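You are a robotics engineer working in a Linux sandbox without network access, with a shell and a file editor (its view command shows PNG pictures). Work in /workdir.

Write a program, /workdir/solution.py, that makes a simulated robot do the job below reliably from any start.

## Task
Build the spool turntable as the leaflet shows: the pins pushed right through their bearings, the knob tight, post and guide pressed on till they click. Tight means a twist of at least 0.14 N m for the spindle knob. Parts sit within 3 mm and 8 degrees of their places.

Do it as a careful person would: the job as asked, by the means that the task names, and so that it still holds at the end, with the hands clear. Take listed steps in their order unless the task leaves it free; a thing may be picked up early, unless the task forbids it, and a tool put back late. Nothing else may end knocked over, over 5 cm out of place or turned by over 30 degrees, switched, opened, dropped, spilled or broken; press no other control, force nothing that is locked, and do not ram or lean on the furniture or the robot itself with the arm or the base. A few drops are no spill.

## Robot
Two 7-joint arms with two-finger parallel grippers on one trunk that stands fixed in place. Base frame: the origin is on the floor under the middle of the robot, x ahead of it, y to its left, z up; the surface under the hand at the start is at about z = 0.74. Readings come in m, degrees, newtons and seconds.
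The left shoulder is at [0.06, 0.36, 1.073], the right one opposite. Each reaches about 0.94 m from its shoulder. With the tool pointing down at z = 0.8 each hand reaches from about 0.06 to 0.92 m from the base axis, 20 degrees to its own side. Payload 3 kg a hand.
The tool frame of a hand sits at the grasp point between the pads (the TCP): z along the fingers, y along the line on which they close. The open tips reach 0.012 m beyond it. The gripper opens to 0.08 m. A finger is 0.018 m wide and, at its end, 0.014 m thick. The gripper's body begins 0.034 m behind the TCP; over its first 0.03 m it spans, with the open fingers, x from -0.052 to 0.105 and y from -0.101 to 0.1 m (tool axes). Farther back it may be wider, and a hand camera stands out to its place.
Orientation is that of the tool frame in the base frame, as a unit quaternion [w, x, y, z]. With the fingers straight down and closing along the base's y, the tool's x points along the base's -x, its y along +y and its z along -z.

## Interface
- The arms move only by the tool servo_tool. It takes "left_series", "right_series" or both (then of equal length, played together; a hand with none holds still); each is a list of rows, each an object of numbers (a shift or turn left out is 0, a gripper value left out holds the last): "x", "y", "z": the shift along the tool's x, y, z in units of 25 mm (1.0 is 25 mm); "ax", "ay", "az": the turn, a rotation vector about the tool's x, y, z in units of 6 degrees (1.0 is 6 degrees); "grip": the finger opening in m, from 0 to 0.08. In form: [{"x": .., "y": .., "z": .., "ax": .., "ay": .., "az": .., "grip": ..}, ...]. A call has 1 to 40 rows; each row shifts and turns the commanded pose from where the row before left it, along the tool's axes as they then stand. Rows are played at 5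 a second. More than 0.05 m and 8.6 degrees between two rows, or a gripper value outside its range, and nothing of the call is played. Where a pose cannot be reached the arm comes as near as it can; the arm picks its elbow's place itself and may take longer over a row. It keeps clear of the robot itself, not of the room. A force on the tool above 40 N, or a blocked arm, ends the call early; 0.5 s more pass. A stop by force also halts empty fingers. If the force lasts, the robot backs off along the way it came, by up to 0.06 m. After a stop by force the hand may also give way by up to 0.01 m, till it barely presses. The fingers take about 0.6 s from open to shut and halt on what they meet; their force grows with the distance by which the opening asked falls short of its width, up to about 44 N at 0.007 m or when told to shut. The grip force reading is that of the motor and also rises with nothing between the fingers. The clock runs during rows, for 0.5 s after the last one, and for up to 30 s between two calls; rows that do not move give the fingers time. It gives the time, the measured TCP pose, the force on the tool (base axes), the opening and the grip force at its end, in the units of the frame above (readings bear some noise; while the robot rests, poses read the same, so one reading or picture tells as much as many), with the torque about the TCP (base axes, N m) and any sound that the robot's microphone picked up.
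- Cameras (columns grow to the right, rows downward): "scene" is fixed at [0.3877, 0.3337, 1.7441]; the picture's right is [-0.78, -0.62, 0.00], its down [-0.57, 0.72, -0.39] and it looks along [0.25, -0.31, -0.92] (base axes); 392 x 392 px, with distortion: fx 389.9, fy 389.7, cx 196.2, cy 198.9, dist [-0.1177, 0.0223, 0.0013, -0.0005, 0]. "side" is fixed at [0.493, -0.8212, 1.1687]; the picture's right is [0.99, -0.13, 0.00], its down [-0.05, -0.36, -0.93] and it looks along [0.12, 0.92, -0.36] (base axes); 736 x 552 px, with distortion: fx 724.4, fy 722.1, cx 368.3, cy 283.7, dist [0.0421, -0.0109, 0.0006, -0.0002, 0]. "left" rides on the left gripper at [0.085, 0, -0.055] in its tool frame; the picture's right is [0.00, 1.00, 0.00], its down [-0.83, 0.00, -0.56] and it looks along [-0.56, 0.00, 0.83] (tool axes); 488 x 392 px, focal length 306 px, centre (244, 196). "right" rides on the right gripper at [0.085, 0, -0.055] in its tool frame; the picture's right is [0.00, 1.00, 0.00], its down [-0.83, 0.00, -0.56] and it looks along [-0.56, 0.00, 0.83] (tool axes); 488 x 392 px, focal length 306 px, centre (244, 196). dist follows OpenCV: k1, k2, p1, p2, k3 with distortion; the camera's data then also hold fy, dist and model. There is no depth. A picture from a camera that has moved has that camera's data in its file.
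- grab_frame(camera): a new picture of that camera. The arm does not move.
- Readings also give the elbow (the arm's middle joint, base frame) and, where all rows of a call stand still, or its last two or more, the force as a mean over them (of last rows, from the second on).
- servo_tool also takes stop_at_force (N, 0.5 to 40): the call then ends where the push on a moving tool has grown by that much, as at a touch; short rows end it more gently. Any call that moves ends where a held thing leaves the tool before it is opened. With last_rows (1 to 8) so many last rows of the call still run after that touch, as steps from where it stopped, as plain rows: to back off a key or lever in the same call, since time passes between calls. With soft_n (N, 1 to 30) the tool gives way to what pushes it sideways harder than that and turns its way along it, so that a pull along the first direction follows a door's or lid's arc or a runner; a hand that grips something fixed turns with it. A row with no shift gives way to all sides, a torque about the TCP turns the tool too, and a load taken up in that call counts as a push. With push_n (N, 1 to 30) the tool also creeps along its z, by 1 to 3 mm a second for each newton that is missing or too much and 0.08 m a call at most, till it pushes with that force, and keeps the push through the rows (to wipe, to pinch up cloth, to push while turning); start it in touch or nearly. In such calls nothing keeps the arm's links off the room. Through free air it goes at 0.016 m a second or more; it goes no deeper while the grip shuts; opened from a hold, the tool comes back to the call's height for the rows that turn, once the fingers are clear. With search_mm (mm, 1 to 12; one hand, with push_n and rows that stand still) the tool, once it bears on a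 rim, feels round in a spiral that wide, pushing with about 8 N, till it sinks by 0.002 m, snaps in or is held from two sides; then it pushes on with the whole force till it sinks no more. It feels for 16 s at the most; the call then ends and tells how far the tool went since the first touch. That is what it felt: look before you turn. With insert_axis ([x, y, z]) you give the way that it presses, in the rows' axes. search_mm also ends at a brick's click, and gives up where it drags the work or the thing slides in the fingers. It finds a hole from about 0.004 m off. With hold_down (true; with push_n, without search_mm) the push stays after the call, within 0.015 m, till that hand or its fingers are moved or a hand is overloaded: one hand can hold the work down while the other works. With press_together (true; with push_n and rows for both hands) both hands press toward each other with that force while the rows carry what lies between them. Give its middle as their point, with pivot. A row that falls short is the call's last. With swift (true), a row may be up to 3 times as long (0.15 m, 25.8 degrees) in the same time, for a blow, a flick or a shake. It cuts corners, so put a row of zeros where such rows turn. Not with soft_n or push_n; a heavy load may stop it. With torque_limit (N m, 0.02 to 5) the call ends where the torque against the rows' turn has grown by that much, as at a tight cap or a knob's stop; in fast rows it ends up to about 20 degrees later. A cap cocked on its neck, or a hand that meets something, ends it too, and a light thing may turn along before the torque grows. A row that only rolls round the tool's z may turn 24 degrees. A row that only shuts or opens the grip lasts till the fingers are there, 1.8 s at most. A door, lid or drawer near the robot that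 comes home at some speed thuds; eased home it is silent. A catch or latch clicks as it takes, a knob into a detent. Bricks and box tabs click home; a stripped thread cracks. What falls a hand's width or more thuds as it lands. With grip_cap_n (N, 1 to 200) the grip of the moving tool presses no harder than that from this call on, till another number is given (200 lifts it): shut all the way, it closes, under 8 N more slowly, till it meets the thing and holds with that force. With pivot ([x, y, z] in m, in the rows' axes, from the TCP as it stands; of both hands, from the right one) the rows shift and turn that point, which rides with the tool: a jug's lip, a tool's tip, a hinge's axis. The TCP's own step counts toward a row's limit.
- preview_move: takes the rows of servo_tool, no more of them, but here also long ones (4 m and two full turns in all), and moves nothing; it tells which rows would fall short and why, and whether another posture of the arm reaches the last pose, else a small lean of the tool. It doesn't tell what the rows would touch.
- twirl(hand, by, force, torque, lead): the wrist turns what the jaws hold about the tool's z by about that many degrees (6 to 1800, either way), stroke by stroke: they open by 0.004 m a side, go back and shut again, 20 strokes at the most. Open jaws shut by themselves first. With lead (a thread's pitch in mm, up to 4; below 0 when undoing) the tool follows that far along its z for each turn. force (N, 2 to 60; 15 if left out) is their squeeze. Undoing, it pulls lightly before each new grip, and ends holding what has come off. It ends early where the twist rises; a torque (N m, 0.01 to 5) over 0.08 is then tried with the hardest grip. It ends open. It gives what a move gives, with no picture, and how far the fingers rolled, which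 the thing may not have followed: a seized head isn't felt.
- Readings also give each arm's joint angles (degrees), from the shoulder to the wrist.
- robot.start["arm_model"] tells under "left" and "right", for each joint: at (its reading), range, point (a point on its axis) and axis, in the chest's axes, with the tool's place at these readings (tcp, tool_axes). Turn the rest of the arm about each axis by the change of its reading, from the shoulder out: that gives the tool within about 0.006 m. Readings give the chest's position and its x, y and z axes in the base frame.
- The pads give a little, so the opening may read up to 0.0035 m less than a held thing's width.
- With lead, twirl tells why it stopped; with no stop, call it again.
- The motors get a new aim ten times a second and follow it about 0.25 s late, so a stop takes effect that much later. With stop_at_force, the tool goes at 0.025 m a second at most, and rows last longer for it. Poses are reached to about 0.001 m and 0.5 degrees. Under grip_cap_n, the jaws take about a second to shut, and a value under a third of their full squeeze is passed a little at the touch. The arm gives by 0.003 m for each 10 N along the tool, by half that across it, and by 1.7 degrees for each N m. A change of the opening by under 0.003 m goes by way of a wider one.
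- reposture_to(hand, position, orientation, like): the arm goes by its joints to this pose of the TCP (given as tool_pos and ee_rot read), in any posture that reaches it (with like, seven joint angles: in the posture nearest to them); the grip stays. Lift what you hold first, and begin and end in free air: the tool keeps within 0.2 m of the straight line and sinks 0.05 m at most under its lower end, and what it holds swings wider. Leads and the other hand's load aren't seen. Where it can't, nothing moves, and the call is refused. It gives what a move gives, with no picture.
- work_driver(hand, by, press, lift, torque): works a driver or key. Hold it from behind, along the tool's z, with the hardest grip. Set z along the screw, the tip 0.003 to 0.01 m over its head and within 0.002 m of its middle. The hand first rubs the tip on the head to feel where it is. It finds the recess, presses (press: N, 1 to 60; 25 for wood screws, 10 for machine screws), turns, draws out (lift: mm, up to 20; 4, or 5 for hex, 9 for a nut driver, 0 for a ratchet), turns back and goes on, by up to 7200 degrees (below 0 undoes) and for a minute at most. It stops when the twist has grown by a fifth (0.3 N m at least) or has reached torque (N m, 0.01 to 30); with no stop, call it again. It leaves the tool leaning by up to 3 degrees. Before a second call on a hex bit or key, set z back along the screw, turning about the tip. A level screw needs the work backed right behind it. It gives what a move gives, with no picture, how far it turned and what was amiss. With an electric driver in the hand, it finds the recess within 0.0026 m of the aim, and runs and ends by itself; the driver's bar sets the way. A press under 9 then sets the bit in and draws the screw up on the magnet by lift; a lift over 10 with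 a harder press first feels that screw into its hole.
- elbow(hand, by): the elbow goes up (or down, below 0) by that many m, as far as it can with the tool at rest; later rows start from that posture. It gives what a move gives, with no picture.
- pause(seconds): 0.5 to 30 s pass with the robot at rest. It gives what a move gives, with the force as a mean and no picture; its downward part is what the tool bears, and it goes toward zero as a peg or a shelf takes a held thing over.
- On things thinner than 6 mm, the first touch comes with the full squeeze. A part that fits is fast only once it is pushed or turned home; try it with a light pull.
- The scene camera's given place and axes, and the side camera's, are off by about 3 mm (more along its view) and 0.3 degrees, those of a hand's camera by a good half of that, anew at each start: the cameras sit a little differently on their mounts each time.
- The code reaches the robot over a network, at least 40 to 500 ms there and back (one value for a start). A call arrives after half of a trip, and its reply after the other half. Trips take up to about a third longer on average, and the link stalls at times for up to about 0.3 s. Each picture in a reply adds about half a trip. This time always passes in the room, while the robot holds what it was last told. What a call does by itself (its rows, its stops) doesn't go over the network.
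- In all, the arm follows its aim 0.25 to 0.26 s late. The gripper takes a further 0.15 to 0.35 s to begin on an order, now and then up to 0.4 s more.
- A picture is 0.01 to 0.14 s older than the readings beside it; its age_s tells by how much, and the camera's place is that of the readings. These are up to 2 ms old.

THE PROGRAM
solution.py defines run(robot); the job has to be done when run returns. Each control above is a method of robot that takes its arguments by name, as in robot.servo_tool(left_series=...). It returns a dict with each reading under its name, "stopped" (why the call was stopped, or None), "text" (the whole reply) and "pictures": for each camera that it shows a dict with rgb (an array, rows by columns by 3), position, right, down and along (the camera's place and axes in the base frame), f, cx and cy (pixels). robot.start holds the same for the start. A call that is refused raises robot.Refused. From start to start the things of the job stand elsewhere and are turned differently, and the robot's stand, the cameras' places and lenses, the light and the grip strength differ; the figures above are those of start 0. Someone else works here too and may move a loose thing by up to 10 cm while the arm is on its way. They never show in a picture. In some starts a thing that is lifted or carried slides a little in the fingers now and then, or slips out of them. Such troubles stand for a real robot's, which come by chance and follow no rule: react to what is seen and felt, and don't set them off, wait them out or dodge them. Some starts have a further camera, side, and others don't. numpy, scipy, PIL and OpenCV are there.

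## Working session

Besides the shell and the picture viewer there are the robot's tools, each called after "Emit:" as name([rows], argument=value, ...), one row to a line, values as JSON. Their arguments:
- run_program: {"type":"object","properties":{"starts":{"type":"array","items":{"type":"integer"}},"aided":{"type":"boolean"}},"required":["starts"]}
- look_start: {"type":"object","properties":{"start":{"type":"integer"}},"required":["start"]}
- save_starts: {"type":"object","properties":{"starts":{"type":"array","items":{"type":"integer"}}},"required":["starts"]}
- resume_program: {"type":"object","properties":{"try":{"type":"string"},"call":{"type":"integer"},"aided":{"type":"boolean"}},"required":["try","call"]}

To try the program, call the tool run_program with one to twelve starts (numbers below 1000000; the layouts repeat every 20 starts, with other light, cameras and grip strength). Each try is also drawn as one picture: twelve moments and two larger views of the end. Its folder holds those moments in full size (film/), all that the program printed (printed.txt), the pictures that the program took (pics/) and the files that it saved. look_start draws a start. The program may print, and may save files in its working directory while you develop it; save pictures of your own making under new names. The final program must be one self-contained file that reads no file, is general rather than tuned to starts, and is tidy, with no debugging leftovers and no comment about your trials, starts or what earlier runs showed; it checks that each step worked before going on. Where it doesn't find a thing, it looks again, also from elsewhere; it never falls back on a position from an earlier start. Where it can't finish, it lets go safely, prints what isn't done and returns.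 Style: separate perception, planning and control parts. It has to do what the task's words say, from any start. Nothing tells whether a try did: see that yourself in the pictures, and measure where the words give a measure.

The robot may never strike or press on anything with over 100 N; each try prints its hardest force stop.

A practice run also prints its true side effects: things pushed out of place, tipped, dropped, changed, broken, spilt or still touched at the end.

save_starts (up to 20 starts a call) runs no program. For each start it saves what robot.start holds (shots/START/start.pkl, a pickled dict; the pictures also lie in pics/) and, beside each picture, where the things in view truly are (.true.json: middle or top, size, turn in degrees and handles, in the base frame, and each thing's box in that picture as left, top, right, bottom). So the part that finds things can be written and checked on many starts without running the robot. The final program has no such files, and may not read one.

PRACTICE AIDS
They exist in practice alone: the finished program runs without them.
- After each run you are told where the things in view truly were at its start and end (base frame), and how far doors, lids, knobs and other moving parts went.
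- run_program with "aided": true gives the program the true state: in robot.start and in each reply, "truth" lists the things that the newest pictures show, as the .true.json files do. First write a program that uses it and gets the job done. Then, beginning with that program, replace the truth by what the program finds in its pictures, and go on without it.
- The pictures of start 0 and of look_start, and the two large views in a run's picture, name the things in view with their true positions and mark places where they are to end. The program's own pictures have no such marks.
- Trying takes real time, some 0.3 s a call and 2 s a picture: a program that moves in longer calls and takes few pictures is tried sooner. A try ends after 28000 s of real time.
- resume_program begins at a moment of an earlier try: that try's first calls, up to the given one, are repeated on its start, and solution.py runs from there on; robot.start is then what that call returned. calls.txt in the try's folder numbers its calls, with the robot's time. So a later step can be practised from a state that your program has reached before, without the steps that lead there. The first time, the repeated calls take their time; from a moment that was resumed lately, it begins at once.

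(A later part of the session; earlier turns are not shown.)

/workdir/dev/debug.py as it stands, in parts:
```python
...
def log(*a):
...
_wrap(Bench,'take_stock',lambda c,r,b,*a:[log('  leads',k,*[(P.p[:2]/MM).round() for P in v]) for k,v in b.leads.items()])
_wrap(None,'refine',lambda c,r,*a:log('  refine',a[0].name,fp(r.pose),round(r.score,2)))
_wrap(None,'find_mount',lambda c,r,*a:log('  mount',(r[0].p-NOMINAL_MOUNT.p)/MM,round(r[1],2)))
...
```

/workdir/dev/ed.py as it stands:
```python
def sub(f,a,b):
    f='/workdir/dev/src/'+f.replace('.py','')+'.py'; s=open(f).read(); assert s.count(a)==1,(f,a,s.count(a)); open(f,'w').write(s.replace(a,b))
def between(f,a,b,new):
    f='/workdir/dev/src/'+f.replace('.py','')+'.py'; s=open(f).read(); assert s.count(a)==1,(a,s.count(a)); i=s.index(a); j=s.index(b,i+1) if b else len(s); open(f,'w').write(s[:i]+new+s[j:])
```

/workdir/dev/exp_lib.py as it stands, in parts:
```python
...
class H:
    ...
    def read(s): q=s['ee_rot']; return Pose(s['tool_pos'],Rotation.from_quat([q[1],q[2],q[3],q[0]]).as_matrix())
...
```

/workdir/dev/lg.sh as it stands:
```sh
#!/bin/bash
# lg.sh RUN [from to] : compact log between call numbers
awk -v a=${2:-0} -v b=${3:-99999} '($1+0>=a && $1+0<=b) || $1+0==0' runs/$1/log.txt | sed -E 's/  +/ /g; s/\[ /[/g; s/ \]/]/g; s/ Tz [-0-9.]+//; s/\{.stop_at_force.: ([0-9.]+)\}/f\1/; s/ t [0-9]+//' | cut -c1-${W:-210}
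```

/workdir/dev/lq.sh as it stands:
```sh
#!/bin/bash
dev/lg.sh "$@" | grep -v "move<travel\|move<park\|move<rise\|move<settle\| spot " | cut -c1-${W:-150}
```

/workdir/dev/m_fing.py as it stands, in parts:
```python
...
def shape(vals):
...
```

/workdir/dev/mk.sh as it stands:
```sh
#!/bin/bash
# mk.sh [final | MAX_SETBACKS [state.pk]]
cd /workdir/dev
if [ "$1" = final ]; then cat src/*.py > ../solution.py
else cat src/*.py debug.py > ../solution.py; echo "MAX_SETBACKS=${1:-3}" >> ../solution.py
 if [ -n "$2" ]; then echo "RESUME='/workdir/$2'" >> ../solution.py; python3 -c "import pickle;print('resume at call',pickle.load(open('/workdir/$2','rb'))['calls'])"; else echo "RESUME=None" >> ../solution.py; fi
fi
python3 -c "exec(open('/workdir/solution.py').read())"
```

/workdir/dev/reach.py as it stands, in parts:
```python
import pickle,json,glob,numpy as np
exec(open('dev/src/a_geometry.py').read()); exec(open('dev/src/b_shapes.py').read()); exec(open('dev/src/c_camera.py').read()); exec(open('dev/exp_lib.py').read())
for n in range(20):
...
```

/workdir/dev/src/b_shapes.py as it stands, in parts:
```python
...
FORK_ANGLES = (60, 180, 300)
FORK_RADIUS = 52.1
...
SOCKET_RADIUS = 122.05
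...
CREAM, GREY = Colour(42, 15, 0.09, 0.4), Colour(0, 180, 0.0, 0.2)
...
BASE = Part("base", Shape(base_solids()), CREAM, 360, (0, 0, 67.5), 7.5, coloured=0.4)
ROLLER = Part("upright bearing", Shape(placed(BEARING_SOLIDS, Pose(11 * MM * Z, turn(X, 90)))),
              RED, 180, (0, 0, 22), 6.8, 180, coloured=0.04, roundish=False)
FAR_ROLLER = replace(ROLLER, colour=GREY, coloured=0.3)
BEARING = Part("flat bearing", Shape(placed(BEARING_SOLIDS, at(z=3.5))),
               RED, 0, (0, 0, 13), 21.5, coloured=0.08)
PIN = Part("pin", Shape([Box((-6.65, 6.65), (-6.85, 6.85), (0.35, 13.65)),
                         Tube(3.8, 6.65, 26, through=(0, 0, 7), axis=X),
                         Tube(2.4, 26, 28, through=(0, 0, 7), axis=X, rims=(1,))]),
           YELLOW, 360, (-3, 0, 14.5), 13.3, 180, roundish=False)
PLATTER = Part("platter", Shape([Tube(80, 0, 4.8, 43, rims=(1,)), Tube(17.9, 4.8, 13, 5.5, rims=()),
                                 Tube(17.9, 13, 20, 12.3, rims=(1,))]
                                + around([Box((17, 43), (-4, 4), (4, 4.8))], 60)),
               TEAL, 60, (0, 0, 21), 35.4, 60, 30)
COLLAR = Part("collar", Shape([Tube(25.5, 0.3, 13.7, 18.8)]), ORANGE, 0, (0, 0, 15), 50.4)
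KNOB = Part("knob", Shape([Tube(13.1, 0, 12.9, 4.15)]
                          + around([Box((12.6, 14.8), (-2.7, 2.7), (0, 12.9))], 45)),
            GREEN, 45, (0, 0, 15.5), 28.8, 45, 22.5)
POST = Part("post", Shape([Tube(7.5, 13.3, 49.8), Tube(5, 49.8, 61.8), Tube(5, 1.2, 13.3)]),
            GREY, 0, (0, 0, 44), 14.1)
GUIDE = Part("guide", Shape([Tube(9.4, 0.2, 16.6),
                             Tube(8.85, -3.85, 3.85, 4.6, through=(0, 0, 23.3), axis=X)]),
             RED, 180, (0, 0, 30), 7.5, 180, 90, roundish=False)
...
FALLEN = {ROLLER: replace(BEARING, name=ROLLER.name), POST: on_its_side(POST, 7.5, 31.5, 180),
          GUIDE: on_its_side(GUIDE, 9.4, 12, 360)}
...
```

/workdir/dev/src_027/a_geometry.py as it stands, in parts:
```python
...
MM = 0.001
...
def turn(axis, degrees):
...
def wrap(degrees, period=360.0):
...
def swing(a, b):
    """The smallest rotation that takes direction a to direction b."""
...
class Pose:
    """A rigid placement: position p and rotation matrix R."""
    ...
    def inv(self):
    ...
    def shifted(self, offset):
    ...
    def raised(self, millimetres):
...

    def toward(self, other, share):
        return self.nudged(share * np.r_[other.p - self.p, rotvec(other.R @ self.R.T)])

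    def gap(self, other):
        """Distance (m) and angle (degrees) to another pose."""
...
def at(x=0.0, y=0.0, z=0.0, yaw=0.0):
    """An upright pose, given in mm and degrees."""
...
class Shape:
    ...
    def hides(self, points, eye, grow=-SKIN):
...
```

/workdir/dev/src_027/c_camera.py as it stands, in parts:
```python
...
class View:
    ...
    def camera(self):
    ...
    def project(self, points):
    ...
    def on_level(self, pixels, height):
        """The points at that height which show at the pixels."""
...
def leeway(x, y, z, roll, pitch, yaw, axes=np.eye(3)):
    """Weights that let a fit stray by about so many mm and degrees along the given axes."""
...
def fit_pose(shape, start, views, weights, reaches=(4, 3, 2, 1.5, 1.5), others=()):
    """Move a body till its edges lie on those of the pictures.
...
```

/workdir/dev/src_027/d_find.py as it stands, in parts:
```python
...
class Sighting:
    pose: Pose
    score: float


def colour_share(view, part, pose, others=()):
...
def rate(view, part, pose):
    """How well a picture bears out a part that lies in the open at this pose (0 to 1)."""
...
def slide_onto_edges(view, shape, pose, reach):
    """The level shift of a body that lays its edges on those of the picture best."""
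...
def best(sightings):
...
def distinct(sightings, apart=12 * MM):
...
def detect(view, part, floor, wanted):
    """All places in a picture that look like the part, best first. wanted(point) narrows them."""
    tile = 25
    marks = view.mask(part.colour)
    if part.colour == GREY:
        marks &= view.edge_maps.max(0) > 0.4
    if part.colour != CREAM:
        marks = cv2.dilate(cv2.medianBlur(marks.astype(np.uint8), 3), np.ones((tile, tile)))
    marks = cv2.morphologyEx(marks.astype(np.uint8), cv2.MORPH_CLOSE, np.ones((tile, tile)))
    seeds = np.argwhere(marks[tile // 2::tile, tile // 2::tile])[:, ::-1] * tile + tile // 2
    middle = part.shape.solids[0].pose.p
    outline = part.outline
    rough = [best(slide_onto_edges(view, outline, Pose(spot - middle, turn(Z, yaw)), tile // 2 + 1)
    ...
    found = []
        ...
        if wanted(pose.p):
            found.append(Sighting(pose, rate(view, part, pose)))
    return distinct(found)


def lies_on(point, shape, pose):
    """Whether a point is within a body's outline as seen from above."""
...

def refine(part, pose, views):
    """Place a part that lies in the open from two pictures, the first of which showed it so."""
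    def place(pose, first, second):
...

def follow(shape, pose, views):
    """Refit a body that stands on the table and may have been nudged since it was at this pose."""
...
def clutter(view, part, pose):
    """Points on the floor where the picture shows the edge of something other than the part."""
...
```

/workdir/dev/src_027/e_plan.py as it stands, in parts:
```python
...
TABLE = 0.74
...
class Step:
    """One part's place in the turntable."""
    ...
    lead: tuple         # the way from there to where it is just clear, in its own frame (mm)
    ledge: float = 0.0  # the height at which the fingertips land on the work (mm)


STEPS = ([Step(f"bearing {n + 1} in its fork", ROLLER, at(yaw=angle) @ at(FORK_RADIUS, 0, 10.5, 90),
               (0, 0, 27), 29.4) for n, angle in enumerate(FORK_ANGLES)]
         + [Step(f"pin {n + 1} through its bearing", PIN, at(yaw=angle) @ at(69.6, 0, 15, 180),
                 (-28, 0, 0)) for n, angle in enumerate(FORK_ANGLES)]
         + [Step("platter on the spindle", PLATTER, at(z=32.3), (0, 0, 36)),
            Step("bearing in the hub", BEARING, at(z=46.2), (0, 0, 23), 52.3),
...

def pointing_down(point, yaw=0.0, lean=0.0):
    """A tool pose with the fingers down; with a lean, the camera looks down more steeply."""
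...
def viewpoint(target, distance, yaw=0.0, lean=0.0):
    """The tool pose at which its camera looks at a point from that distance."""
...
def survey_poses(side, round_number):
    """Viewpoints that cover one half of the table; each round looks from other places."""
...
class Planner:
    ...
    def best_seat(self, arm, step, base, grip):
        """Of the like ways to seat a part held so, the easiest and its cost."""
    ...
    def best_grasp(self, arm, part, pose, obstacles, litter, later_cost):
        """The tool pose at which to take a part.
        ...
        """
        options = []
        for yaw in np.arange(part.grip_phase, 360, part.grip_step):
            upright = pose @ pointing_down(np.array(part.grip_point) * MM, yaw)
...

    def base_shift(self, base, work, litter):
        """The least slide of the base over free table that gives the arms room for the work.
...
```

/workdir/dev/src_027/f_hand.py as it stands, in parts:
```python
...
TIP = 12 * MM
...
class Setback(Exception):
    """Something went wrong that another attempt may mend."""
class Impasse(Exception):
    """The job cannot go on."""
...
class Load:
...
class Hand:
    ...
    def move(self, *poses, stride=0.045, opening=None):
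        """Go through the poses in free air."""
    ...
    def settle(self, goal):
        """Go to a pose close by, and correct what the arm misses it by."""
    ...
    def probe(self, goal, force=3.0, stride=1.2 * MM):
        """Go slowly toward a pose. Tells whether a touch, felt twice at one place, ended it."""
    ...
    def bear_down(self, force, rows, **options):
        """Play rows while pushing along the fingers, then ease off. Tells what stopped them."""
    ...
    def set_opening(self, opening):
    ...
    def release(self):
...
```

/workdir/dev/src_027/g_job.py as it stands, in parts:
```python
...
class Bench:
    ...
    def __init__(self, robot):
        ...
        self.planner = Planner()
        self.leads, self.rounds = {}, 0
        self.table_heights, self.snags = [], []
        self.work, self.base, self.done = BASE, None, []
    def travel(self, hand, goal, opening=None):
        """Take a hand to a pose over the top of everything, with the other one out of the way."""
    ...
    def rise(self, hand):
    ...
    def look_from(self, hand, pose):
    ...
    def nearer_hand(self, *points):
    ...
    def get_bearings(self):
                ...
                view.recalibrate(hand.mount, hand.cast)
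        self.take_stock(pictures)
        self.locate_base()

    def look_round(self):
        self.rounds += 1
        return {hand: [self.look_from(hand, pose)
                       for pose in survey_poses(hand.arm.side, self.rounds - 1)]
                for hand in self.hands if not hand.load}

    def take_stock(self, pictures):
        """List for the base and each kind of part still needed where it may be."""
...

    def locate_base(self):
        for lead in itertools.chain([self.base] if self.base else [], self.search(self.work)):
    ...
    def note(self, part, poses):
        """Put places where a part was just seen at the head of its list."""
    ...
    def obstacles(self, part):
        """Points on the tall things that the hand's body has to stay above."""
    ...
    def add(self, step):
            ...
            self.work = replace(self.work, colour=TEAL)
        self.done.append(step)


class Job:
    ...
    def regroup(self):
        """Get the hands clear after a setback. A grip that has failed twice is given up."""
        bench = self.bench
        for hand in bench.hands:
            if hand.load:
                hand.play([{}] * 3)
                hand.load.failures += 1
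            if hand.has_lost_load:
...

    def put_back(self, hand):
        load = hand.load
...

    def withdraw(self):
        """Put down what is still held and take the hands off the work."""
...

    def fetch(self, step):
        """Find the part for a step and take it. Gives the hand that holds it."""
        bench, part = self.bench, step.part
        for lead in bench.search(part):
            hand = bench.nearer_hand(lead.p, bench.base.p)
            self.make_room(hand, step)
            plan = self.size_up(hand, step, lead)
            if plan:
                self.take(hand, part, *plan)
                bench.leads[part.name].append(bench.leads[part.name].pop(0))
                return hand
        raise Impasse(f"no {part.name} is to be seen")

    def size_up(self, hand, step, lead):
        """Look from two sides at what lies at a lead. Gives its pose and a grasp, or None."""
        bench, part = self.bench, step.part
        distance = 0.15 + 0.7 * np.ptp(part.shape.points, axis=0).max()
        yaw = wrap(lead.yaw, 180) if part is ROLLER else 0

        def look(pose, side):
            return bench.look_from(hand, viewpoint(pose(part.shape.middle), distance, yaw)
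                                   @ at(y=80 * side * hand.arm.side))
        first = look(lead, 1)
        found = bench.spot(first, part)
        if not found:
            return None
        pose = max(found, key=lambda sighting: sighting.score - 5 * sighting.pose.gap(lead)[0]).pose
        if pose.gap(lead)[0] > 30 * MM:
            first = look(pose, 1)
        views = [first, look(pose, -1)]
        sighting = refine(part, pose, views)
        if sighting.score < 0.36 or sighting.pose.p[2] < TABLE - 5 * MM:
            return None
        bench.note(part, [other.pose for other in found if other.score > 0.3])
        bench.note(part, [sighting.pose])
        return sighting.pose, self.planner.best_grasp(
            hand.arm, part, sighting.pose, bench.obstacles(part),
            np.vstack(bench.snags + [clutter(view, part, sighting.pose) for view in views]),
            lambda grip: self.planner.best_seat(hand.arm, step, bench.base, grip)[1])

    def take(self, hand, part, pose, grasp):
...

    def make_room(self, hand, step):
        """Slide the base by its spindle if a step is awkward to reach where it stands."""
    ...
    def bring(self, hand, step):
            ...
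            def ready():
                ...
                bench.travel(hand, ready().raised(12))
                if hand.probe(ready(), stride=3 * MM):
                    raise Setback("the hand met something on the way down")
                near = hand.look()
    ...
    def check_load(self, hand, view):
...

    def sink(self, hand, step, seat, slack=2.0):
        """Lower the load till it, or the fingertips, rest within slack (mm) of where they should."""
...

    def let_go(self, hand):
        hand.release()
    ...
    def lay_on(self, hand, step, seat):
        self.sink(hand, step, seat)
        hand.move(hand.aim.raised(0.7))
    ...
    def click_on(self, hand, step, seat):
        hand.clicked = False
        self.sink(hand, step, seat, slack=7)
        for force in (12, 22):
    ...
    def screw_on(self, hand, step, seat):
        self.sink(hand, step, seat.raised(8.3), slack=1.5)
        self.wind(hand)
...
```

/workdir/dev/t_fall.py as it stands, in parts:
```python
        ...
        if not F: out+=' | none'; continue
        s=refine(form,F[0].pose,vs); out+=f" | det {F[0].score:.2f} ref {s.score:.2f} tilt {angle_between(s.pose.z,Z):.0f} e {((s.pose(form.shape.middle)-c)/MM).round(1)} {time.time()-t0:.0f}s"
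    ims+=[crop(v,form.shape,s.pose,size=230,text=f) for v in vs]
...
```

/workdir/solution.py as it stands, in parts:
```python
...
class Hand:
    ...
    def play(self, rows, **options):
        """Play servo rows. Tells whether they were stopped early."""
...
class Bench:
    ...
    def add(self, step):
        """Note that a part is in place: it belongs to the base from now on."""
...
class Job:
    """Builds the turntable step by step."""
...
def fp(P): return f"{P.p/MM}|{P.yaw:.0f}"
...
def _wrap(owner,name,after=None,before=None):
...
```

```bash
cd /workdir; python3 - <<'E'
exec(open('dev/ed.py').read())
sub('a_geometry','''    def toward(self''','''    def levelled(self, pivot):
        """Set upright about one of its points."""
        R = turn(Z, self.yaw)
        return Pose(self(pivot) - R @ pivot, R)

    def toward(self''')
sub('b_shapes','"upright bearing"','"fork bearing"')
sub('b_shapes','"flat bearing"','"hub bearing"')
sub('d_find','''    score: float
''','''    score: float
    part: Part = None
''')
sub('d_find','Sighting(pose, rate(view, part, pose))','Sighting(pose, rate(view, part, pose), part)')
between('d_find','def refine(','def follow','''def refine(sighting, views):
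    """Place a part that lies in the open from two pictures, the first of which showed it."""
    part, (first, second) = sighting.part, views
    middle = sighting.pose(part.shape.middle)
    along_sight = [sighting.pose.shifted(first.on_level(first.project(middle), level) - middle)
                   for level in middle[2] + np.arange(-8, 8.1, 2) * MM]
    start = max(along_sight, key=lambda one: slide_onto_edges(second, part.shape, one, 3).score)
    start = max((start @ at(yaw=yaw) for yaw in np.arange(0, max(part.period, 1), 7.5)),
                key=lambda one: sum(slide_onto_edges(view, part.shape, one, 4).score
                                    for view in views))

    def fit(tilt):
        pose, _ = fit_pose(part.shape, start, views,
                           leeway(5, 5, 5, tilt, tilt, 8 * bool(part.period)))
        return Sighting(pose, np.sqrt(rate(first, part, pose) * rate(second, part, pose)), part)
    level, leaning = fit(0), fit(12)
    return leaning if leaning.score > level.score + 0.1 else level


def fit_held(view, part, grip):
    """Where a part sits between the fingers now, given where it sat (poses in the tool frame)."""
    def fit(slide, *play):
        pose, support = fit_pose(part.shape, view.tool @ at(z=slide) @ grip, [view],
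                                 leeway(*play, view.tool.R), (3, 2, 1.5, 1.5))
        return Sighting(view.tool.inv() @ pose, support)
    still = fit(0, 0.5, 0.4, 0.1, 0, 0, 0)
    if part is ROLLER:  # seen edge on, it shows too little to tell how deep it sits
        return still
    slid = best(fit(slide, 0.15, 0.4, 2, 0, 1.5, 0) for slide in np.arange(-3, 8, 1.5))
    drift, slide = (still.pose.p - grip.p)[0] / MM, (slid.pose.p - grip.p)[2] / MM
    has_slid = abs(slide) > 1.4 and slid.score > still.score + 0.08 - 0.03 * drift ** 2
    return slid if has_slid else still


''')
sub('e_plan','''    ledge: float = 0.0  # the height at which the fingertips land on the work (mm)
''','''    ledge: float = 0.0  # the height at which the fingertips land on the work (mm)
    slack: float = 2.0  # how much too high the hand may be stopped with the part going in (mm)
''')
between('e_plan','STEPS = (','def pointing_down','''STEPS = [
    *(Step(f"bearing {n} in its fork", ROLLER, at(yaw=angle) @ at(FORK_RADIUS, 0, 10.5, 90),
           (0, 0, 27), ledge=29.4, slack=6) for n, angle in enumerate(FORK_ANGLES, 1)),
    *(Step(f"pin {n} through its bearing", PIN, at(yaw=angle) @ at(69.6, 0, 15, 180), (-28, 0, 0))
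      for n, angle in enumerate(FORK_ANGLES, 1)),
    Step("platter on the spindle", PLATTER, at(z=32.3), (0, 0, 36)),
    Step("bearing in the hub", BEARING, at(z=46.2), (0, 0, 23), ledge=52.3),
    Step("collar over the hub", COLLAR, at(z=37.2), (0, 0, 19)),
    Step("knob tight on the spindle", KNOB, at(z=53.7), (0, 0, 15), slack=1.5),
    Step("post clicked into its socket", POST, at(SOCKET_RADIUS, 0, 7.8), (0, 0, 17), slack=7),
    Step("guide clicked onto the post", GUIDE, at(SOCKET_RADIUS, 0, 58.3), (0, 0, 17), slack=7)]


''')
sub('e_plan','''    def base_shift(self''','''    def free_site(self, arm, litter):
        """A place on the table with room, along its x, for the hand to lean over low."""
        litter = np.unique(np.round(litter / (4 * MM)), axis=0) * 4 * MM

        def cost(site):
            x, y, _ = np.abs(site.inv()(litter) / MM - 70 * X).T
            return (sum(self.cost(arm, site @ pointing_down(20 * MM * Z, lean=lean))
                        for lean in (0, 60))
                    + np.sum((x < 105) * (0.01 * (y < 115) + 0.05 * (y < 45))))
        return min((at(x, self.side_of(arm) * y, TABLE / MM, yaw) @ at(x=-70)
                    for x in range(380, 701, 25) for y in range(100, 551, 25)
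                    for yaw in range(0, 360, 30)), key=cost)

    def base_shift(self'''.replace('self.side_of(arm)','arm.side'))
sub('e_plan','''        options = []
        for yaw in np.arange(part.grip_phase''','''        pose, options = pose.levelled(part.shape.middle), []
        for yaw in np.arange(part.grip_phase''')

# Bench
sub('g_job','''        self.leads, self.rounds = {}, 0
''','''        self.leads, self.reserved, self.rounds, self.troubled = {}, [], 0, False
''')
sub('g_job','''        self.take_stock(pictures)
        self.locate_base()
''','''        self.take_stock(pictures)
        self.reserved = self.leads[BEARING.name][:1]
        self.locate_base()
''')
between('g_job','    def take_stock(','    def locate_base','''    def fallen_forms(self, part):
        """How else the part may lie, once something has gone wrong."""
        return [FALLEN[part]] if self.troubled and part in FALLEN else []

    def take_stock(self, pictures):
        """List for the base and each kind of part still needed where it may be."""
        needed = [step.part for step in STEPS[len(self.done):]]
        kinds = [self.work, *{FAR_ROLLER if part is ROLLER else part for part in needed},
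                 *self.fallen_forms(needed[0])]
        found = {part: distinct([sighting for views in pictures.values() for view in views
                                 for sighting in self.spot(view, part)]) for part in kinds}
        sure = [(part.shape, found[part][0].pose) for part in kinds
                if part.colour != GREY and found[part] and found[part][0].score > 0.45]
        self.leads = {part.name: [] for part in kinds}
        for part in kinds:
            self.leads[part.name] += [
                sighting.pose for sighting in found[part] if part.colour != GREY
                or not any(lies_on(sighting.pose.p, *body) for body in sure)][:6]

    def spot(self, view, part, near=None):
        """What looks like a loose part of this kind in a picture, best first."""
        leaflet = self.planner.leaflet
        spoken_for = [(self.base @ step.seat, 20 * MM) for step in self.done
                      if step.part.name == part.name]
        if part.name == ROLLER.name:
            spoken_for += [(pose, 12 * MM) for pose in self.reserved]

        def wanted(point):
            def distance(other):
                return np.linalg.norm((point - other)[:2])
            return ((near is None or distance(near) < 40 * MM)
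                    and min(distance(hand.arm.shoulder) for hand in self.hands) < 0.9
                    and not (leaflet and leaflet.hides(point, view.camera.p))
                    and all(distance(pose.p) > radius for pose, radius in spoken_for))
        return [found for found in detect(view, part, TABLE + 3 * MM, wanted) if found.score > 0.25]

    def search(self, part):
        """Places where the part may be, likeliest first, with a new look round as they run out."""
        for again in range(5):
            if again:
                self.troubled = True
                self.take_stock(self.look_round())
            for _ in range(14):
                if self.leads[part.name]:
                    yield self.leads[part.name].pop(0)

    def free_site(self, hand, sighting):
        """Look for a place to stand a fallen part up; another one each time."""
        views = [self.look_from(hand, pose) for pose in survey_poses(hand.arm.side, 0)]
        site = self.planner.free_site(hand.arm, self.litter(views, sighting))
        self.snags += [site(at(70, y).p) for y in range(-25, 26)]
        return site

    def litter(self, views, sighting):
        """Points on the table where something other than that part was seen or felt."""
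        return np.vstack(self.snags + [clutter(view, sighting.part, sighting.pose)
                                       for view in views])

''')
sub('g_job','''        self.done.append(step)
''','''        self.done.append(step)
        self.troubled = False
''')
sub('g_job','''        bench = self.bench
        for hand in bench.hands:
            if hand.load:
                hand.play''','''        bench = self.bench
        bench.troubled = True
        for hand in bench.hands:
            if hand.load:
                hand.play''')
between('g_job','    def put_back(','    def withdraw','''    def lower(self, hand, pose):
        """Take the load down to a pose on the table. Tells whether it got there."""
        self.bench.rise(hand)
        self.check_load(hand, hand.look())
        goal = pose @ hand.load.grip.inv()
        self.bench.travel(hand, goal.raised(40))
        if not hand.probe(goal.raised(16), stride=3 * MM):
            hand.settle(goal.raised(16))
            hand.probe(goal.raised(-4))
        return hand.pose.gap(goal)[0] < 8 * MM

    def put_back(self, hand):
        load = hand.load
        self.lower(hand, load.origin)
        hand.release()
        self.bench.note(load.part, [load.origin])

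''')
between('g_job','    def fetch(','    def make_room','''    def fetch(self, step):
        """Find the part for a step and take it. Gives the hand that holds it."""
        bench, part = self.bench, step.part
        for lead in bench.search(part):
            hand = bench.nearer_hand(lead.p, bench.base.p)
            self.make_room(hand, step)
            sighting, views = self.size_up(hand, part, lead)
            if not sighting:
                continue
            upright = sighting.part is part
            site = None if upright else bench.free_site(hand, sighting)
            self.take(hand, sighting.part, sighting.pose, self.planner.best_grasp(
                hand.arm, sighting.part, sighting.pose, bench.obstacles(part),
                bench.litter(views, sighting),
                lambda grip: upright * self.planner.best_seat(hand.arm, step, bench.base, grip)[1]))
            bench.leads[part.name].append(bench.leads[part.name].pop(0))
            if upright:
                return hand
            self.stand_up(hand, site)
        raise Impasse(f"no {part.name} is to be seen")

    def size_up(self, hand, part, lead):
        """Look from two sides for a part near a lead. Gives a sighting, if any, and the views."""
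        bench = self.bench
        forms = [part, *bench.fallen_forms(part)]
        distance = 0.15 + 0.7 * np.ptp(part.shape.points, axis=0).max()
        yaw = wrap(lead.yaw, 180) if part is ROLLER else 0

        def look(point, side):
            return bench.look_from(hand, viewpoint(point, distance, yaw)
                                   @ at(y=80 * side * hand.arm.side))
        views = [look(lead(part.shape.middle), 1)]
        found = [sighting for form in forms for sighting in bench.spot(views[0], form)]
        if not found:
            return None, views
        rough = max(found, key=lambda sighting: sighting.score - 5 * sighting.pose.gap(lead)[0])
        middle = rough.pose(rough.part.shape.middle)
        if rough.pose.gap(lead)[0] > 30 * MM:
            views = [look(middle, 1)]
        views.append(look(middle, -1))
        placings = [refine(sighting, pair) for form in forms for pair in (views, views[::-1])
                    for sighting in bench.spot(pair[0], form, middle)[:2]]
        placings = [one for one in placings if one.score > 0.36 and one.pose.p[2] > TABLE - 5 * MM]
        if not placings:
            return None, views
        bench.note(part, [other.pose for other in distinct(found) if other.score > 0.3])
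        bench.note(part, [best(placings).pose])
        return best(placings), views

    def take(self, hand, part, pose, grasp):
        self.bench.travel(hand, grasp.raised(30), (part.width + 12) * MM)
        now, support = fit_pose(part.shape, pose, [hand.look()], leeway(1, 1, 0, 0, 0, 0))
        if support < 0.35:
            raise Setback(f"the {part.name} is no longer where it was seen")
        grasp, now = grasp.shifted(now.p - pose.p), now.levelled(part.shape.middle)
        overlap = (now(part.shape.points)[:, 2].max() - grasp.p[2] + TIP) / MM
        if (not self.reach_down(hand, grasp, min(overlap - 2.5, 6))
                or abs(hand.grasp(part.width) - part.width) > 2):
            self.bench.snags += [grasp(at(x, side * (part.width / 2 + 8)).p)
                                 for x in range(-25, 26) for side in (-1, 1)]
            hand.set_opening((part.width + 12) * MM)
            raise Setback(f"the jaws did not get hold of the {part.name}")
        # The pads centre the part and set it square to themselves.
        grip = Pose(hand.pose.p, swing(grasp.y, grasp.y * (1, 1, 0)) @ grasp.R).inv() @ now
        hand.load = Load(part, Pose(grip.p * (1, 0, 1), grip.R), now)

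    @staticmethod
    def reach_down(hand, grasp, slack=4.0):
        """Lower the open jaws round a part. Tells whether they got within slack (mm) of there."""
        if hand.probe(grasp.raised(14), stride=4 * MM):
            return False
        hand.settle(grasp.raised(14))
        touched = hand.probe(grasp, stride=2 * MM)
        short = hand.pose.p[2] - grasp.p[2]
        if touched:
            hand.move(hand.aim.raised(1))
        return short < slack * MM

    def stand_up(self, hand, site):
        """Lay a fallen part down on free table, take it anew at a slant and turn it upright."""
        part = hand.load.part
        lying = site @ at(x=130)
        if not self.lower(hand, Pose(lying.p, pointing_down(site.p, site.yaw).R @ hand.load.grip.R)):
            raise Setback(f"there is no room to lay the {part.name} down")
        lying = Pose(hand.pose(hand.load.grip.p), lying.R)
        hand.release()
        self.bench.rise(hand)
        self.take(hand, part, lying, lying @ pointing_down(at(-3, 0, 16).p, lean=-30))

        def headroom(lean):
            held = pointing_down(np.zeros(3), lean=lean) @ hand.load.grip
            return -held(part.shape.points)[:, 2].min()
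        lean = 60 if headroom(60) > 25 * MM else 53
        tool = site @ pointing_down(headroom(lean) * Z, lean=lean)
        if not self.lower(hand, tool @ hand.load.grip):
            raise Setback(f"there is no room to stand the {part.name} up")
        hand.release()
        self.bench.note(part, [site @ at(yaw=90)])

''')
between('g_job','    def sink(','    def let_go','''    def sink(self, hand, step, seat):
        """Lower the load till it, or the fingertips, rest about where they should."""
        goal = seat @ hand.load.grip.inv()
        goal = goal.shifted(max(self.bench.base.p[2] + step.ledge * MM + TIP - goal.p[2], 0) * Z)
        if not hand.probe(goal.raised(-3.5)):
            raise Setback("nothing bears the part at its place")
        if hand.pose.p[2] > goal.p[2] + step.slack * MM:
            hand.bear_down(6, [{}] * 4, search_mm=3)
        if hand.pose.p[2] > goal.p[2] + step.slack * MM:
            raise Setback("the part does not go down")

''')
sub('g_job','self.sink(hand, step, seat, slack=7)','self.sink(hand, step, seat)')
sub('g_job','seat.raised(8.3), slack=1.5)','seat.raised(8.3))')
sub('g_job','''                if hand.probe(ready(), stride=3 * MM):
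''','''                if hand.probe(ready(), stride=3 * MM) and hand.pose.p[2] > ready().p[2]:
''')
E
sed -i 's/^BYNAME=.*/BYNAME={p.name:p for p in PARTS.values()}; BYNAME.update({"upright bearing":ROLLER,"flat bearing":BEARING}); KEY={n:[k for k,q in PARTS.items() if q is p][0] for n,p in BYNAME.items()}/' dev/off.py
sed -i "s/log('  refine',a\[0\].name,fp(r.pose),round(r.score,2))/log('  refine',r.part.name,fp(r.pose),round(r.score,2),'FALLEN'*(r.part in FALLEN.values()),round(angle_between(r.pose.z,Z)) or '')/" dev/debug.py
sed -i 's/refine(form,F\[0\].pose,vs)/refine(F[0],vs)/' dev/t_fall.py;  OMP_NUM_THREADS=1 python3 dev/t_fall.py
for d in runs/027_*; do awk '/STEP/{s=$3; n=$4} s=="bearing" && n!="in" && /probe<sink|bear_down<sink/{match($0,/[0-9.]+ ?\]\|/); printf "%s%s ", (/search/?"S":""), substr($0,RSTART,RLENGTH-2)} /STEP bearing [23]/{printf "| "}' $d/log.txt; echo; done
```

```text
024_start13/061 tilt 180 | det 0.42 ref 0.25 tilt 0 e [ 6.4  5.1 -2.4] 1s | det 0.80 ref 0.83 tilt 0 e [0.4 0.8 0.6] 0s
024_start13/079 tilt 21 | det 0.42 ref 0.32 tilt 0 e [ 7.6 18.2 -8.5] 1s | det 0.85 ref 0.55 tilt 0 e [ 0.8 22.6 -4.3] 0s
024_start15/044 tilt 168 | det 0.50 ref 0.21 tilt 0 e [-1.3 -0.3 10.8] 1s | det 0.48 ref 0.78 tilt 12 e [ 2.2 -0.3 -0.5] 0s
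024_start18/102 tilt 13 | det 0.33 ref 0.31 tilt 0 e [2.2 0.4 1.9] 0s | det 0.54 ref 0.49 tilt 0 e [ 0.2  0.4 -2.2] 0s
024_start4/070 tilt 180 | det 0.51 ref 0.25 tilt 0 e [-1.4 -1.5  8.7] 1s | det 0.86 ref 0.82 tilt 0 e [-0.1 -1.2  0.3] 0s
027_start50/106 tilt 12 | det 0.30 ref 0.20 tilt 0 e [ 8.  -4.5 -3.7] 0s | det 0.56 ref 0.80 tilt 12 e [ 0.8 -1.1 -0.9] 0s
027_start50/118 tilt 12 | det 0.38 ref 0.13 tilt 0 e [ 7.5 -4.8 -2.6] 0s | det 0.47 ref 0.80 tilt 12 e [ 0.7 -1.  -0.5] 0s
024_start13/043 tilt 90 | det 0.59 ref 0.61 tilt 0 e [ 1.2  1.4 -0.1] 1s | det 0.28 ref 0.00 tilt 0 e [10.8  9.2 -8. ] 0s
024_start4/086 tilt 90 | det 0.64 ref 0.62 tilt 0 e [ 0.  -0.1  0.6] 0s | det 0.26 ref 0.25 tilt 0 e [ 4.1 -0.2 -3.2] 0s
024_start13/259 tilt 90 | det 0.27 ref 0.08 tilt 0 e [-35.1  -2.2  11.1] 1s | det 0.55 ref 0.46 tilt 0 e [ 0.9  1.2 -0.7] 1s
024_start15/256 tilt 90 | det 0.21 ref 0.08 tilt 0 e [ 21.  -21.6  12.1] 1s | det 0.47 ref 0.50 tilt 0 e [ 0.7 -0.4 -0.1] 2s
024_start18/174 tilt 3 | det 0.40 ref 0.64 tilt 2 e [ 0.3 -0.4 -0.2] 1s
794.3 794.3 S781.2 | 781.9 781.9 | 781.9 781.9 
781.4 781.4 | 790.4 790.4 S781.4 | 790.1 781.9 781.9 
781.8 781.8 | 792.  791.9 S781.3 | 781.3 781.3 
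781.8 781.8 | 791.5 791.4 S781.5 781.3 | 781.2 781.2 
781.5 781.5 | 782.3 782.3 | 792.  792.  S781.7 
782.  782.  | 781.3 781.3 | 781.8 781.8 
781.4 781.5 | 781.7 781.5 | 781.  781.  
781.6 781.6 | 791.8 791.8 S781.7 | 
791.5 791.7 791.7 S781.8 | 793.4 793.4 S781.6 781.6 | 781.6 781.6 
790.7 790.7 S781.4 | 792.8 792.8 S781.9 | 781.2 781.2 
792.7 792.7 S781.8 | 792.  792.  S782.  | 792.4 792.4 S781.4 
790.1 790.1 S781.2 | 791.5 791.5 S781.6 | 781.6 781.6 
```

```bash
cd /workdir; python3 - <<'E'
import glob,re,numpy as np
for f in sorted(glob.glob('runs/02[267]_*/log.txt')):
    out=[];on=False
    for l in open(f):
        if 'STEP' in l: on='fork' in l; first=True
        if not on: continue
        m=re.search(r'\[([-\d. ]+)\]\|(-?\d+)',l)
        if 'follow' in l: B=np.array(m[1].split(),float)
        if ' held ' in l: G=np.array(re.search(r'\[([-\d. ]+)\]',l)[1].split(),float)
        if 'probe<sink' in l and first:
            first=False; P=np.array(m[1].split(),float); yaw=np.radians(float(m[2])); d=(P-B)[:2]; s=np.sign(d@[-np.sin(yaw),np.cos(yaw)])
            out.append(f"{'STUCK' if P[2]>786 else 'ok   '} r{np.linalg.norm(d)-52.1:+.1f} y{s*(np.linalg.norm(d)-52.1):+.1f} g{G[1]:+.1f}")
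    print(f[9:16],' | '.join(out))
E
```

```text
start13 STUCK r+1.1 y-1.1 g-0.0 | STUCK r+0.6 y+0.6 g-0.0 | ok    r+0.4 y+0.4 g-0.0Traceback (most recent call last):
  File "<stdin>", line 9, in <module>
TypeError: 'NoneType' object is not subscriptable
```

```bash
cd /workdir; cat > dev/t_stuck.py <<'E'
import glob,re,sys,numpy as np
for f in sorted(glob.glob(f'runs/{sys.argv[1]}_*/log.txt')):
    out=[];on=False
    for l in open(f):
        if 'STEP' in l: on='fork' in l; first=True
        if not on: continue
        m=re.search(r'\[([-\de+. ]+)\]\|(-?\d+)',l)
        if ' follow' in l: B=np.array(m[1].split(),float)
        if 'settle err' in l: E=np.array(re.search(r'\[(.*)\]',l)[1].split(),float)
        if 'probe<sink' in l and first:
            first=False; P=np.array(m[1].split(),float); yaw=np.radians(float(m[2])); d=(P-B)[:2]; s=np.sign(d@[-np.sin(yaw),np.cos(yaw)])
            out.append(f"{'STUCK' if P[2]>786 else 'ok   '} r{np.linalg.norm(d)-52.1:+.1f} s{s:+.0f} e{E[:2]@d/52:+.1f}")
    print(f[9:16],' | '.join(out))
E
python3 dev/t_stuck.py '02[267]'
```

```text
start13 STUCK r+1.1 s-1 e+1.3 | STUCK r+0.6 s+1 e+0.6 | ok    r+0.4 s+1 e+0.0
start15 STUCK r+1.0 s-1 e+0.5 | ok    r-0.5 s+1 e-0.3
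start16 STUCK r+1.0 s-1 e+0.2 | STUCK r+1.7 s-1 e+0.4 | ok    r-0.6 s+1 e+0.5
start17 STUCK r-0.8 s-1 e-0.5 | ok    r+0.2 s+1 e-0.3 | STUCK r-0.8 s-1 e-0.6
start18 ok    r-0.6 s-1 e-0.8 | ok    r-0.3 s-1 e+0.4 | ok    r+1.2 s+1 e+0.3
start19 ok    r+0.3 s+1 e+0.5 | ok    r-0.1 s+1 e-0.4 | STUCK r+0.5 s-1 e-0.5
start31 STUCK r+0.8 s-1 e+0.2 | ok    r+0.5 s+1 e+0.2 | ok    r+0.1 s-1 e+0.1
start4/ ok    r-0.5 s+1 e-0.4 | ok    r-0.2 s-1 e-0.4 | ok    r+0.5 s-1 e-0.1
start5/ ok    r-0.8 s-1 e-0.6 | ok    r+0.5 s+1 e-0.5 | STUCK r+0.5 s+1 e+0.6
start40 ok    r-0.5 s+1 e-0.0 | STUCK r-0.8 s-1 e-0.2 | STUCK r+0.8 s-1 e+1.1
start41 STUCK r+0.3 s+1 e-0.1 | ok    r-0.5 s+1 e+0.0 | ok    r-0.1 s-1 e+0.1
start42 ok    r-0.1 s-1 e-0.1 | STUCK r+0.8 s+1 e+0.7 | STUCK r-0.5 s-1 e-1.5
start43 ok    r-0.2 s+1 e+0.1 | STUCK r-1.1 s-1 e-0.9 | ok    r-1.1 s+1 e-0.1
start46 ok    r-1.1 s-1 e-0.3 | STUCK r+0.3 s-1 e+0.1 | ok    r-0.3 s+1 e-0.5
start47 ok    r+0.7 s-1 e-0.8 | ok    r-0.7 s+1 e-0.1 | STUCK r-0.6 s-1 e-0.9
start48 ok    r-0.5 s-1 e-0.3 | ok    r-0.1 s-1 e+0.1 | ok    r+0.1 s+1 e+0.6
start49 ok    r+0.3 s-1 e-0.1 | ok    r+0.1 s+1 e-0.1 | ok    r-0.5 s-1 e+0.0
start50 ok    r-0.0 s-1 e+0.7 | STUCK r-0.7 s+1 e-0.2
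start51 STUCK r+1.9 s-1 e+0.1 | STUCK r-1.2 s+1 e-1.0 | ok    r+0.6 s-1 e+0.0
start52 STUCK r+1.7 s-1 e+0.7 | STUCK r+1.0 s+1 e+0.6 | ok    r+0.1 s+1 e+0.3
start54 STUCK r-0.9 s-1 e-0.8 | STUCK r-0.7 s+1 e-0.9 | STUCK r+2.1 s+1 e+1.1
start55 STUCK r+1.2 s-1 e+0.5 | STUCK r-1.4 s+1 e-0.4 | ok    r-0.4 s-1 e-0.3
```

```bash
cd /workdir; cat > dev/x_drop.py <<'E'
STEPS[:]=[STEPS[i] for i in KEEP]
_bring=Job.bring; _dropped=set(); _rng=np.random.default_rng()
def _b2(j,h,step):
    if step.name not in _dropped:
        _dropped.add(step.name); top=h.aim.raised(70)
        h.move(top,stride=.012)
        if step.part is ROLLER: h.move(top@Pose(R=turn(X,_rng.choice([-1,1])*_rng.uniform(5,18))))
        if step.part is POST: h.move(top@Pose(R=turn(Y,_rng.uniform(3,12))))
        if step.part is GUIDE: h.move(top@Pose(R=turn(Y,50)))
        h.play([{'grip':h.width+5*MM}]); h.play([{'grip':0}]); h.move(top); log('DROPPED')
        raise Setback('dev drop')
    return _bring(j,h,step)
Job.bring=_b2
_wrap(Planner,'free_site',lambda c,r,*a:log('  site',fp(r)))
E
dev/mk.sh 20; echo "KEEP=[0,10,11]" >> solution.py; cat dev/x_drop.py >> solution.py
```

```text
(no output)
```

Emit:
run_program(starts=[48], aided=true)

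```text
start 48: the program ran to its end; ended at 33 s after 24 calls; force stops 0; side effects: none; picture: runs/029_start48/film.png
truly, at the start (base frame, m): turntable base middle [0.458, 0.105, 0.772], turned 92.0 degrees; ball bearing middle [0.614, 0.486, 0.757], turned -1.0 degrees; axle pin middle [0.524, 0.488, 0.753], turned 179.0 degrees; ball bearing middle [0.613, 0.431, 0.757], turned -1.0 degrees; axle pin middle [0.523, 0.433, 0.753], turned 179.0 degrees; ball bearing middle [0.611, 0.376, 0.757], turned -1.0 degrees; axle pin middle [0.521, 0.378, 0.753], turned 179.0 degrees; spool platter middle [0.548, -0.135, 0.756], turned -90.0 degrees; ball bearing middle [0.564, 0.337, 0.749], turned -91.0 degrees; spool collar middle [0.571, -0.287, 0.753], turned 25.0 degrees; spindle knob middle [0.544, -0.385, 0.746], turned -173.0 degrees; guide post middle [0.611, 0.291, 0.777], turned -91.0 degrees; filament guide middle [0.428, 0.286, 0.756], turned -146.0 degrees; bearing tray middle [0.553, 0.387, 0.748], turned -91.0 degrees; platter tray middle [0.548, -0.18, 0.746], turned -90.0 degrees
truly, at the end (base frame, m): turntable base middle [0.458, 0.105, 0.772], turned 92.0 degrees; ball bearing middle [0.614, 0.486, 0.757], turned -1.0 degrees; axle pin middle [0.524, 0.488, 0.753], turned 179.0 degrees; ball bearing middle [0.613, 0.431, 0.757], turned -1.0 degrees; axle pin middle [0.523, 0.433, 0.753], turned 179.0 degrees; ball bearing middle [0.611, 0.376, 0.757], turned -1.0 degrees; axle pin middle [0.521, 0.378, 0.753], turned 179.0 degrees; spool platter middle [0.548, -0.135, 0.756], turned -90.0 degrees; ball bearing middle [0.564, 0.337, 0.749], turned -91.0 degrees; spool collar middle [0.571, -0.287, 0.753], turned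 25.0 degrees; spindle knob middle [0.544, -0.385, 0.746], turned -173.0 degrees; guide post middle [0.611, 0.291, 0.777], turned -91.0 degrees; filament guide middle [0.428, 0.286, 0.756], turned -146.0 degrees; bearing tray middle [0.553, 0.387, 0.748], turned -91.0 degrees; printed pulley middle [0.448, -0.58, 0.753], turned -90.0 degrees; printed cube middle [0.448, -0.67, 0.757], turned -82.0 degrees
Traceback (most recent call last):
  File "solution.py", line 1777, in run
    try: j.run()
         ~~~~~^^
  File "solution.py", line 1337, in run
    self.bench.get_bearings()
    ~~~~~~~~~~~~~~~~~~~~~~~^^
  File "solution.py", line 1206, in get_bearings
    self.reserved = self.leads[BEARING.name][:1]
                    ~~~~~~~~~~^^^^^^^^^^^^^^
KeyError: 'hub bearing'
```

```bash
cd /workdir; python3 - <<'E'
s=open('dev/x_drop.py').read()
s=s.replace("STEPS[:]=[STEPS[i] for i in KEEP]","""STEPS[:]=[STEPS[i] for i in KEEP+[i for i in range(12) if i not in KEEP]]
_inst=Job.install
def _i2(j,step):
    if len(j.bench.done)>=len(KEEP): STEPS[:]=STEPS[:len(KEEP)]; raise Impasse('dev end')
    _inst(j,step)
Job.install=_i2""")
open('dev/x_drop.py','w').write(s)
E
dev/mk.sh 20; echo "KEEP=[0,10,11]" >> solution.py; cat dev/x_drop.py >> solution.py
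```

```text
(no output)
```

Emit:
run_program(starts=[48], aided=true)

```text
start 48: the program ran to its end; ended at 559 s after 268 calls; force stops 0; side effects: none; picture: runs/030_start48/film.png
truly, at the start (base frame, m): turntable base middle [0.458, 0.105, 0.772], turned 92.0 degrees; ball bearing middle [0.614, 0.486, 0.757], turned -1.0 degrees; axle pin middle [0.524, 0.488, 0.753], turned 179.0 degrees; ball bearing middle [0.613, 0.431, 0.757], turned -1.0 degrees; axle pin middle [0.523, 0.433, 0.753], turned 179.0 degrees; ball bearing middle [0.611, 0.376, 0.757], turned -1.0 degrees; axle pin middle [0.521, 0.378, 0.753], turned 179.0 degrees; spool platter middle [0.548, -0.135, 0.756], turned -90.0 degrees; ball bearing middle [0.564, 0.337, 0.749], turned -91.0 degrees; spool collar middle [0.571, -0.287, 0.753], turned 25.0 degrees; spindle knob middle [0.544, -0.385, 0.746], turned -173.0 degrees; guide post middle [0.611, 0.291, 0.777], turned -91.0 degrees; filament guide middle [0.428, 0.286, 0.756], turned -146.0 degrees; bearing tray middle [0.553, 0.387, 0.748], turned -91.0 degrees; platter tray middle [0.548, -0.18, 0.746], turned -90.0 degrees
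truly, at the end (base frame, m): turntable base middle [0.458, 0.105, 0.772], turned 92.0 degrees; ball bearing middle [0.615, 0.484, 0.757], turned -1.0 degrees; axle pin middle [0.524, 0.487, 0.753], turned 179.0 degrees; ball bearing middle [0.613, 0.429, 0.757], turned -2.0 degrees; axle pin middle [0.523, 0.432, 0.753], turned 179.0 degrees; ball bearing middle [0.612, 0.344, 0.749], turned 82.0 degrees; axle pin middle [0.521, 0.377, 0.753], turned 179.0 degrees; spool platter middle [0.548, -0.135, 0.756], turned -90.0 degrees; ball bearing middle [0.564, 0.336, 0.749], turned -92.0 degrees; spool collar middle [0.571, -0.287, 0.753], turned 25.0 degrees; spindle knob middle [0.544, -0.385, 0.746], turned -173.0 degrees; guide post middle [0.611, 0.289, 0.777], turned -92.0 degrees; filament guide middle [0.428, 0.286, 0.756], turned -146.0 degrees; printed pulley middle [0.448, -0.58, 0.753], turned -90.0 degrees; printed cube middle [0.448, -0.67, 0.757], turned -82.0 degrees; cable clip packet middle [0.548, -0.575, 0.753], turned -86.0 degrees
bearing 1 in its fork: dev drop.
bearing 1 in its fork: the jaws did not get hold of the fork bearing.
bearing 1 in its fork: the jaws did not get hold of the fork bearing.
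bearing 1 in its fork: the jaws did not get hold of the fork bearing.
bearing 1 in its fork: the jaws did not get hold of the fork bearing.
bearing 1 in its fork: the jaws did not get hold of the fork bearing.
bearing 1 in its fork: the jaws did not get hold of the fork bearing.
bearing 1 in its fork: the jaws did not get hold of the fork bearing.
bearing 1 in its fork: the jaws did not get hold of the fork bearing.
bearing 1 in its fork: the jaws did not get hold of the fork bearing.
Stopped: bearing 1 in its fork failed 10 times.
Not done: bearing 1 in its fork, post clicked into its socket, guide clicked onto the post, bearing 2 in its fork, bearing 3 in its fork, pin 1 through its bearing, pin 2 through its bearing, pin 3 through its bearing, platter on the spindle, bearing in the hub, collar over the hub, knob tight on the spindle.
```

```bash
cd /workdir; dev/lq.sh 030_start48 40 268 | grep "refine.*FALL\|site\|STOP\|grasp\|take \[" | awk '!s[$0]++' | cut -c1-100 | head -40; python3 dev/mont.py v/a.png 3 1 $(ls runs/030_start48/0[4-9]*_{look,take}.png | sort | head -3)
```

```text
54 refine fork bearing [610.1 344.3 746.]|0 0.8 FALLEN 
54 refine fork bearing [610.4 344.8 745.1]|0 0.5 FALLEN 
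62 site [605. 170. 740.]|-90
64 take [610.8 344.8 746.]|0 d [0.8 0.6 0.] 0.0 0.55
69 > l probe<reach_down 8 f3.0 STOP [611.4 345. 763.5]|-105 F [-0.7 0.5 0.1] w 33.1 0 
70 > l probe<reach_down 3 f3.0 STOP [611.1 345.7 763.4]|-105 F [0. -0.4 0.5] w 33.1 0 
79 refine fork bearing [610. 344.2 746.1]|0 0.83 FALLEN 1
79 refine fork bearing [610. 344.3 746.1]|0 0.83 FALLEN 
87 site [605. 170. 740.]|-90
89 take [610.9 344.8 746.1]|0 d [1. 0.6 -0.] 0.0 0.69
94 > l probe<reach_down 7 f3.0 STOP [611.3 344.5 763.5]|-90 F [-0.4 0.3 0.4] w 33.8 0 
95 > l probe<reach_down 3 f3.0 STOP [611.5 344.5 763.5]|-90 F [-0.3 -0.2 0.9] w 33.8 0 
104 refine fork bearing [610.3 344.1 745.9]|0 0.82 FALLEN 
112 site [319.4 515. 740.]|30
114 take [610.6 344. 745.9]|0 d [0.4 -0. -0.] 0.0 0.68
117 > l probe<reach_down 8 f3.0 STOP [609.9 343.9 763.5]|-90 F [0.1 0.9 -0.6] w 33.9 0 
118 > l probe<reach_down 3 f3.0 STOP [610.4 343.7 763.5]|-90 F [0.1 -0.5 0.7] w 33.9 0 
127 refine fork bearing [609.8 344.2 746.3]|0 0.74 FALLEN 
135 site [605. 170. 740.]|-90
137 take [610.8 344.9 746.3]|0 d [1. 0.7 -0.] 0.0 0.68
140 > l probe<reach_down 8 f3.0 STOP [611.9 344.2 763.7]|-90 F [-0.1 -0.2 0.6] w 33.9 0 
141 > l probe<reach_down 3 f3.0 STOP [612. 344.8 763.8]|-90 F [0.1 0.2 0.6] w 33.9 0 
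150 refine fork bearing [610.1 344.3 746.1]|0 0.83 FALLEN 
158 site [605. 170. 740.]|-90
160 take [610.7 344.5 746.1]|0 d [0.5 0.3 -0.] 0.0 0.71
165 > l probe<reach_down 7 f3.0 STOP [611.3 344.5 763.1]|-90 F [0.3 -0.4 0.4] w 33.2 0 
166 > l probe<reach_down 3 f3.0 STOP [611.5 344.2 763.1]|-90 F [-0.5 0.3 -0.4] w 33.2 0 
175 refine fork bearing [610.1 344.4 746.2]|0 0.82 FALLEN 
175 refine fork bearing [610.7 345.1 744.9]|0 0.59 FALLEN 
183 site [605. 170. 740.]|-90
185 take [610.9 344.9 746.2]|0 d [0.9 0.5 -0.] 0.0 0.73
190 > l probe<reach_down 8 f3.0 STOP [612. 345.1 763.4]|-90 F [0.1 -0.2 0.7] w 33.7 0 
191 > l probe<reach_down 3 f3.0 STOP [611.6 344.2 763.6]|-90 F [0. -0.3 0.3] w 33.7 0 
192 > l probe<reach_down 3 f3.0 STOP [611.3 345. 763.6]|-90 F [0. 0.7 -0.1] w 33.7 0 
201 refine fork bearing [610.2 344.3 746.]|0 0.82 FALLEN 
201 refine fork bearing [610.2 344.3 746.]|0 0.81 FALLEN 
209 site [605. 170. 740.]|-90
211 take [610.8 344.9 746.]|0 d [0.6 0.6 -0.] 0.0 0.73
215 > l probe<reach_down 8 f3.0 STOP [611. 344.5 763.3]|-90 F [0.1 -1. 0.7] w 33.7 0 
216 > l probe<reach_down 3 f3.0 STOP [611.5 344.5 763.3]|-90 F [-0.1 0.2 0.4] w 33.7 0 
```

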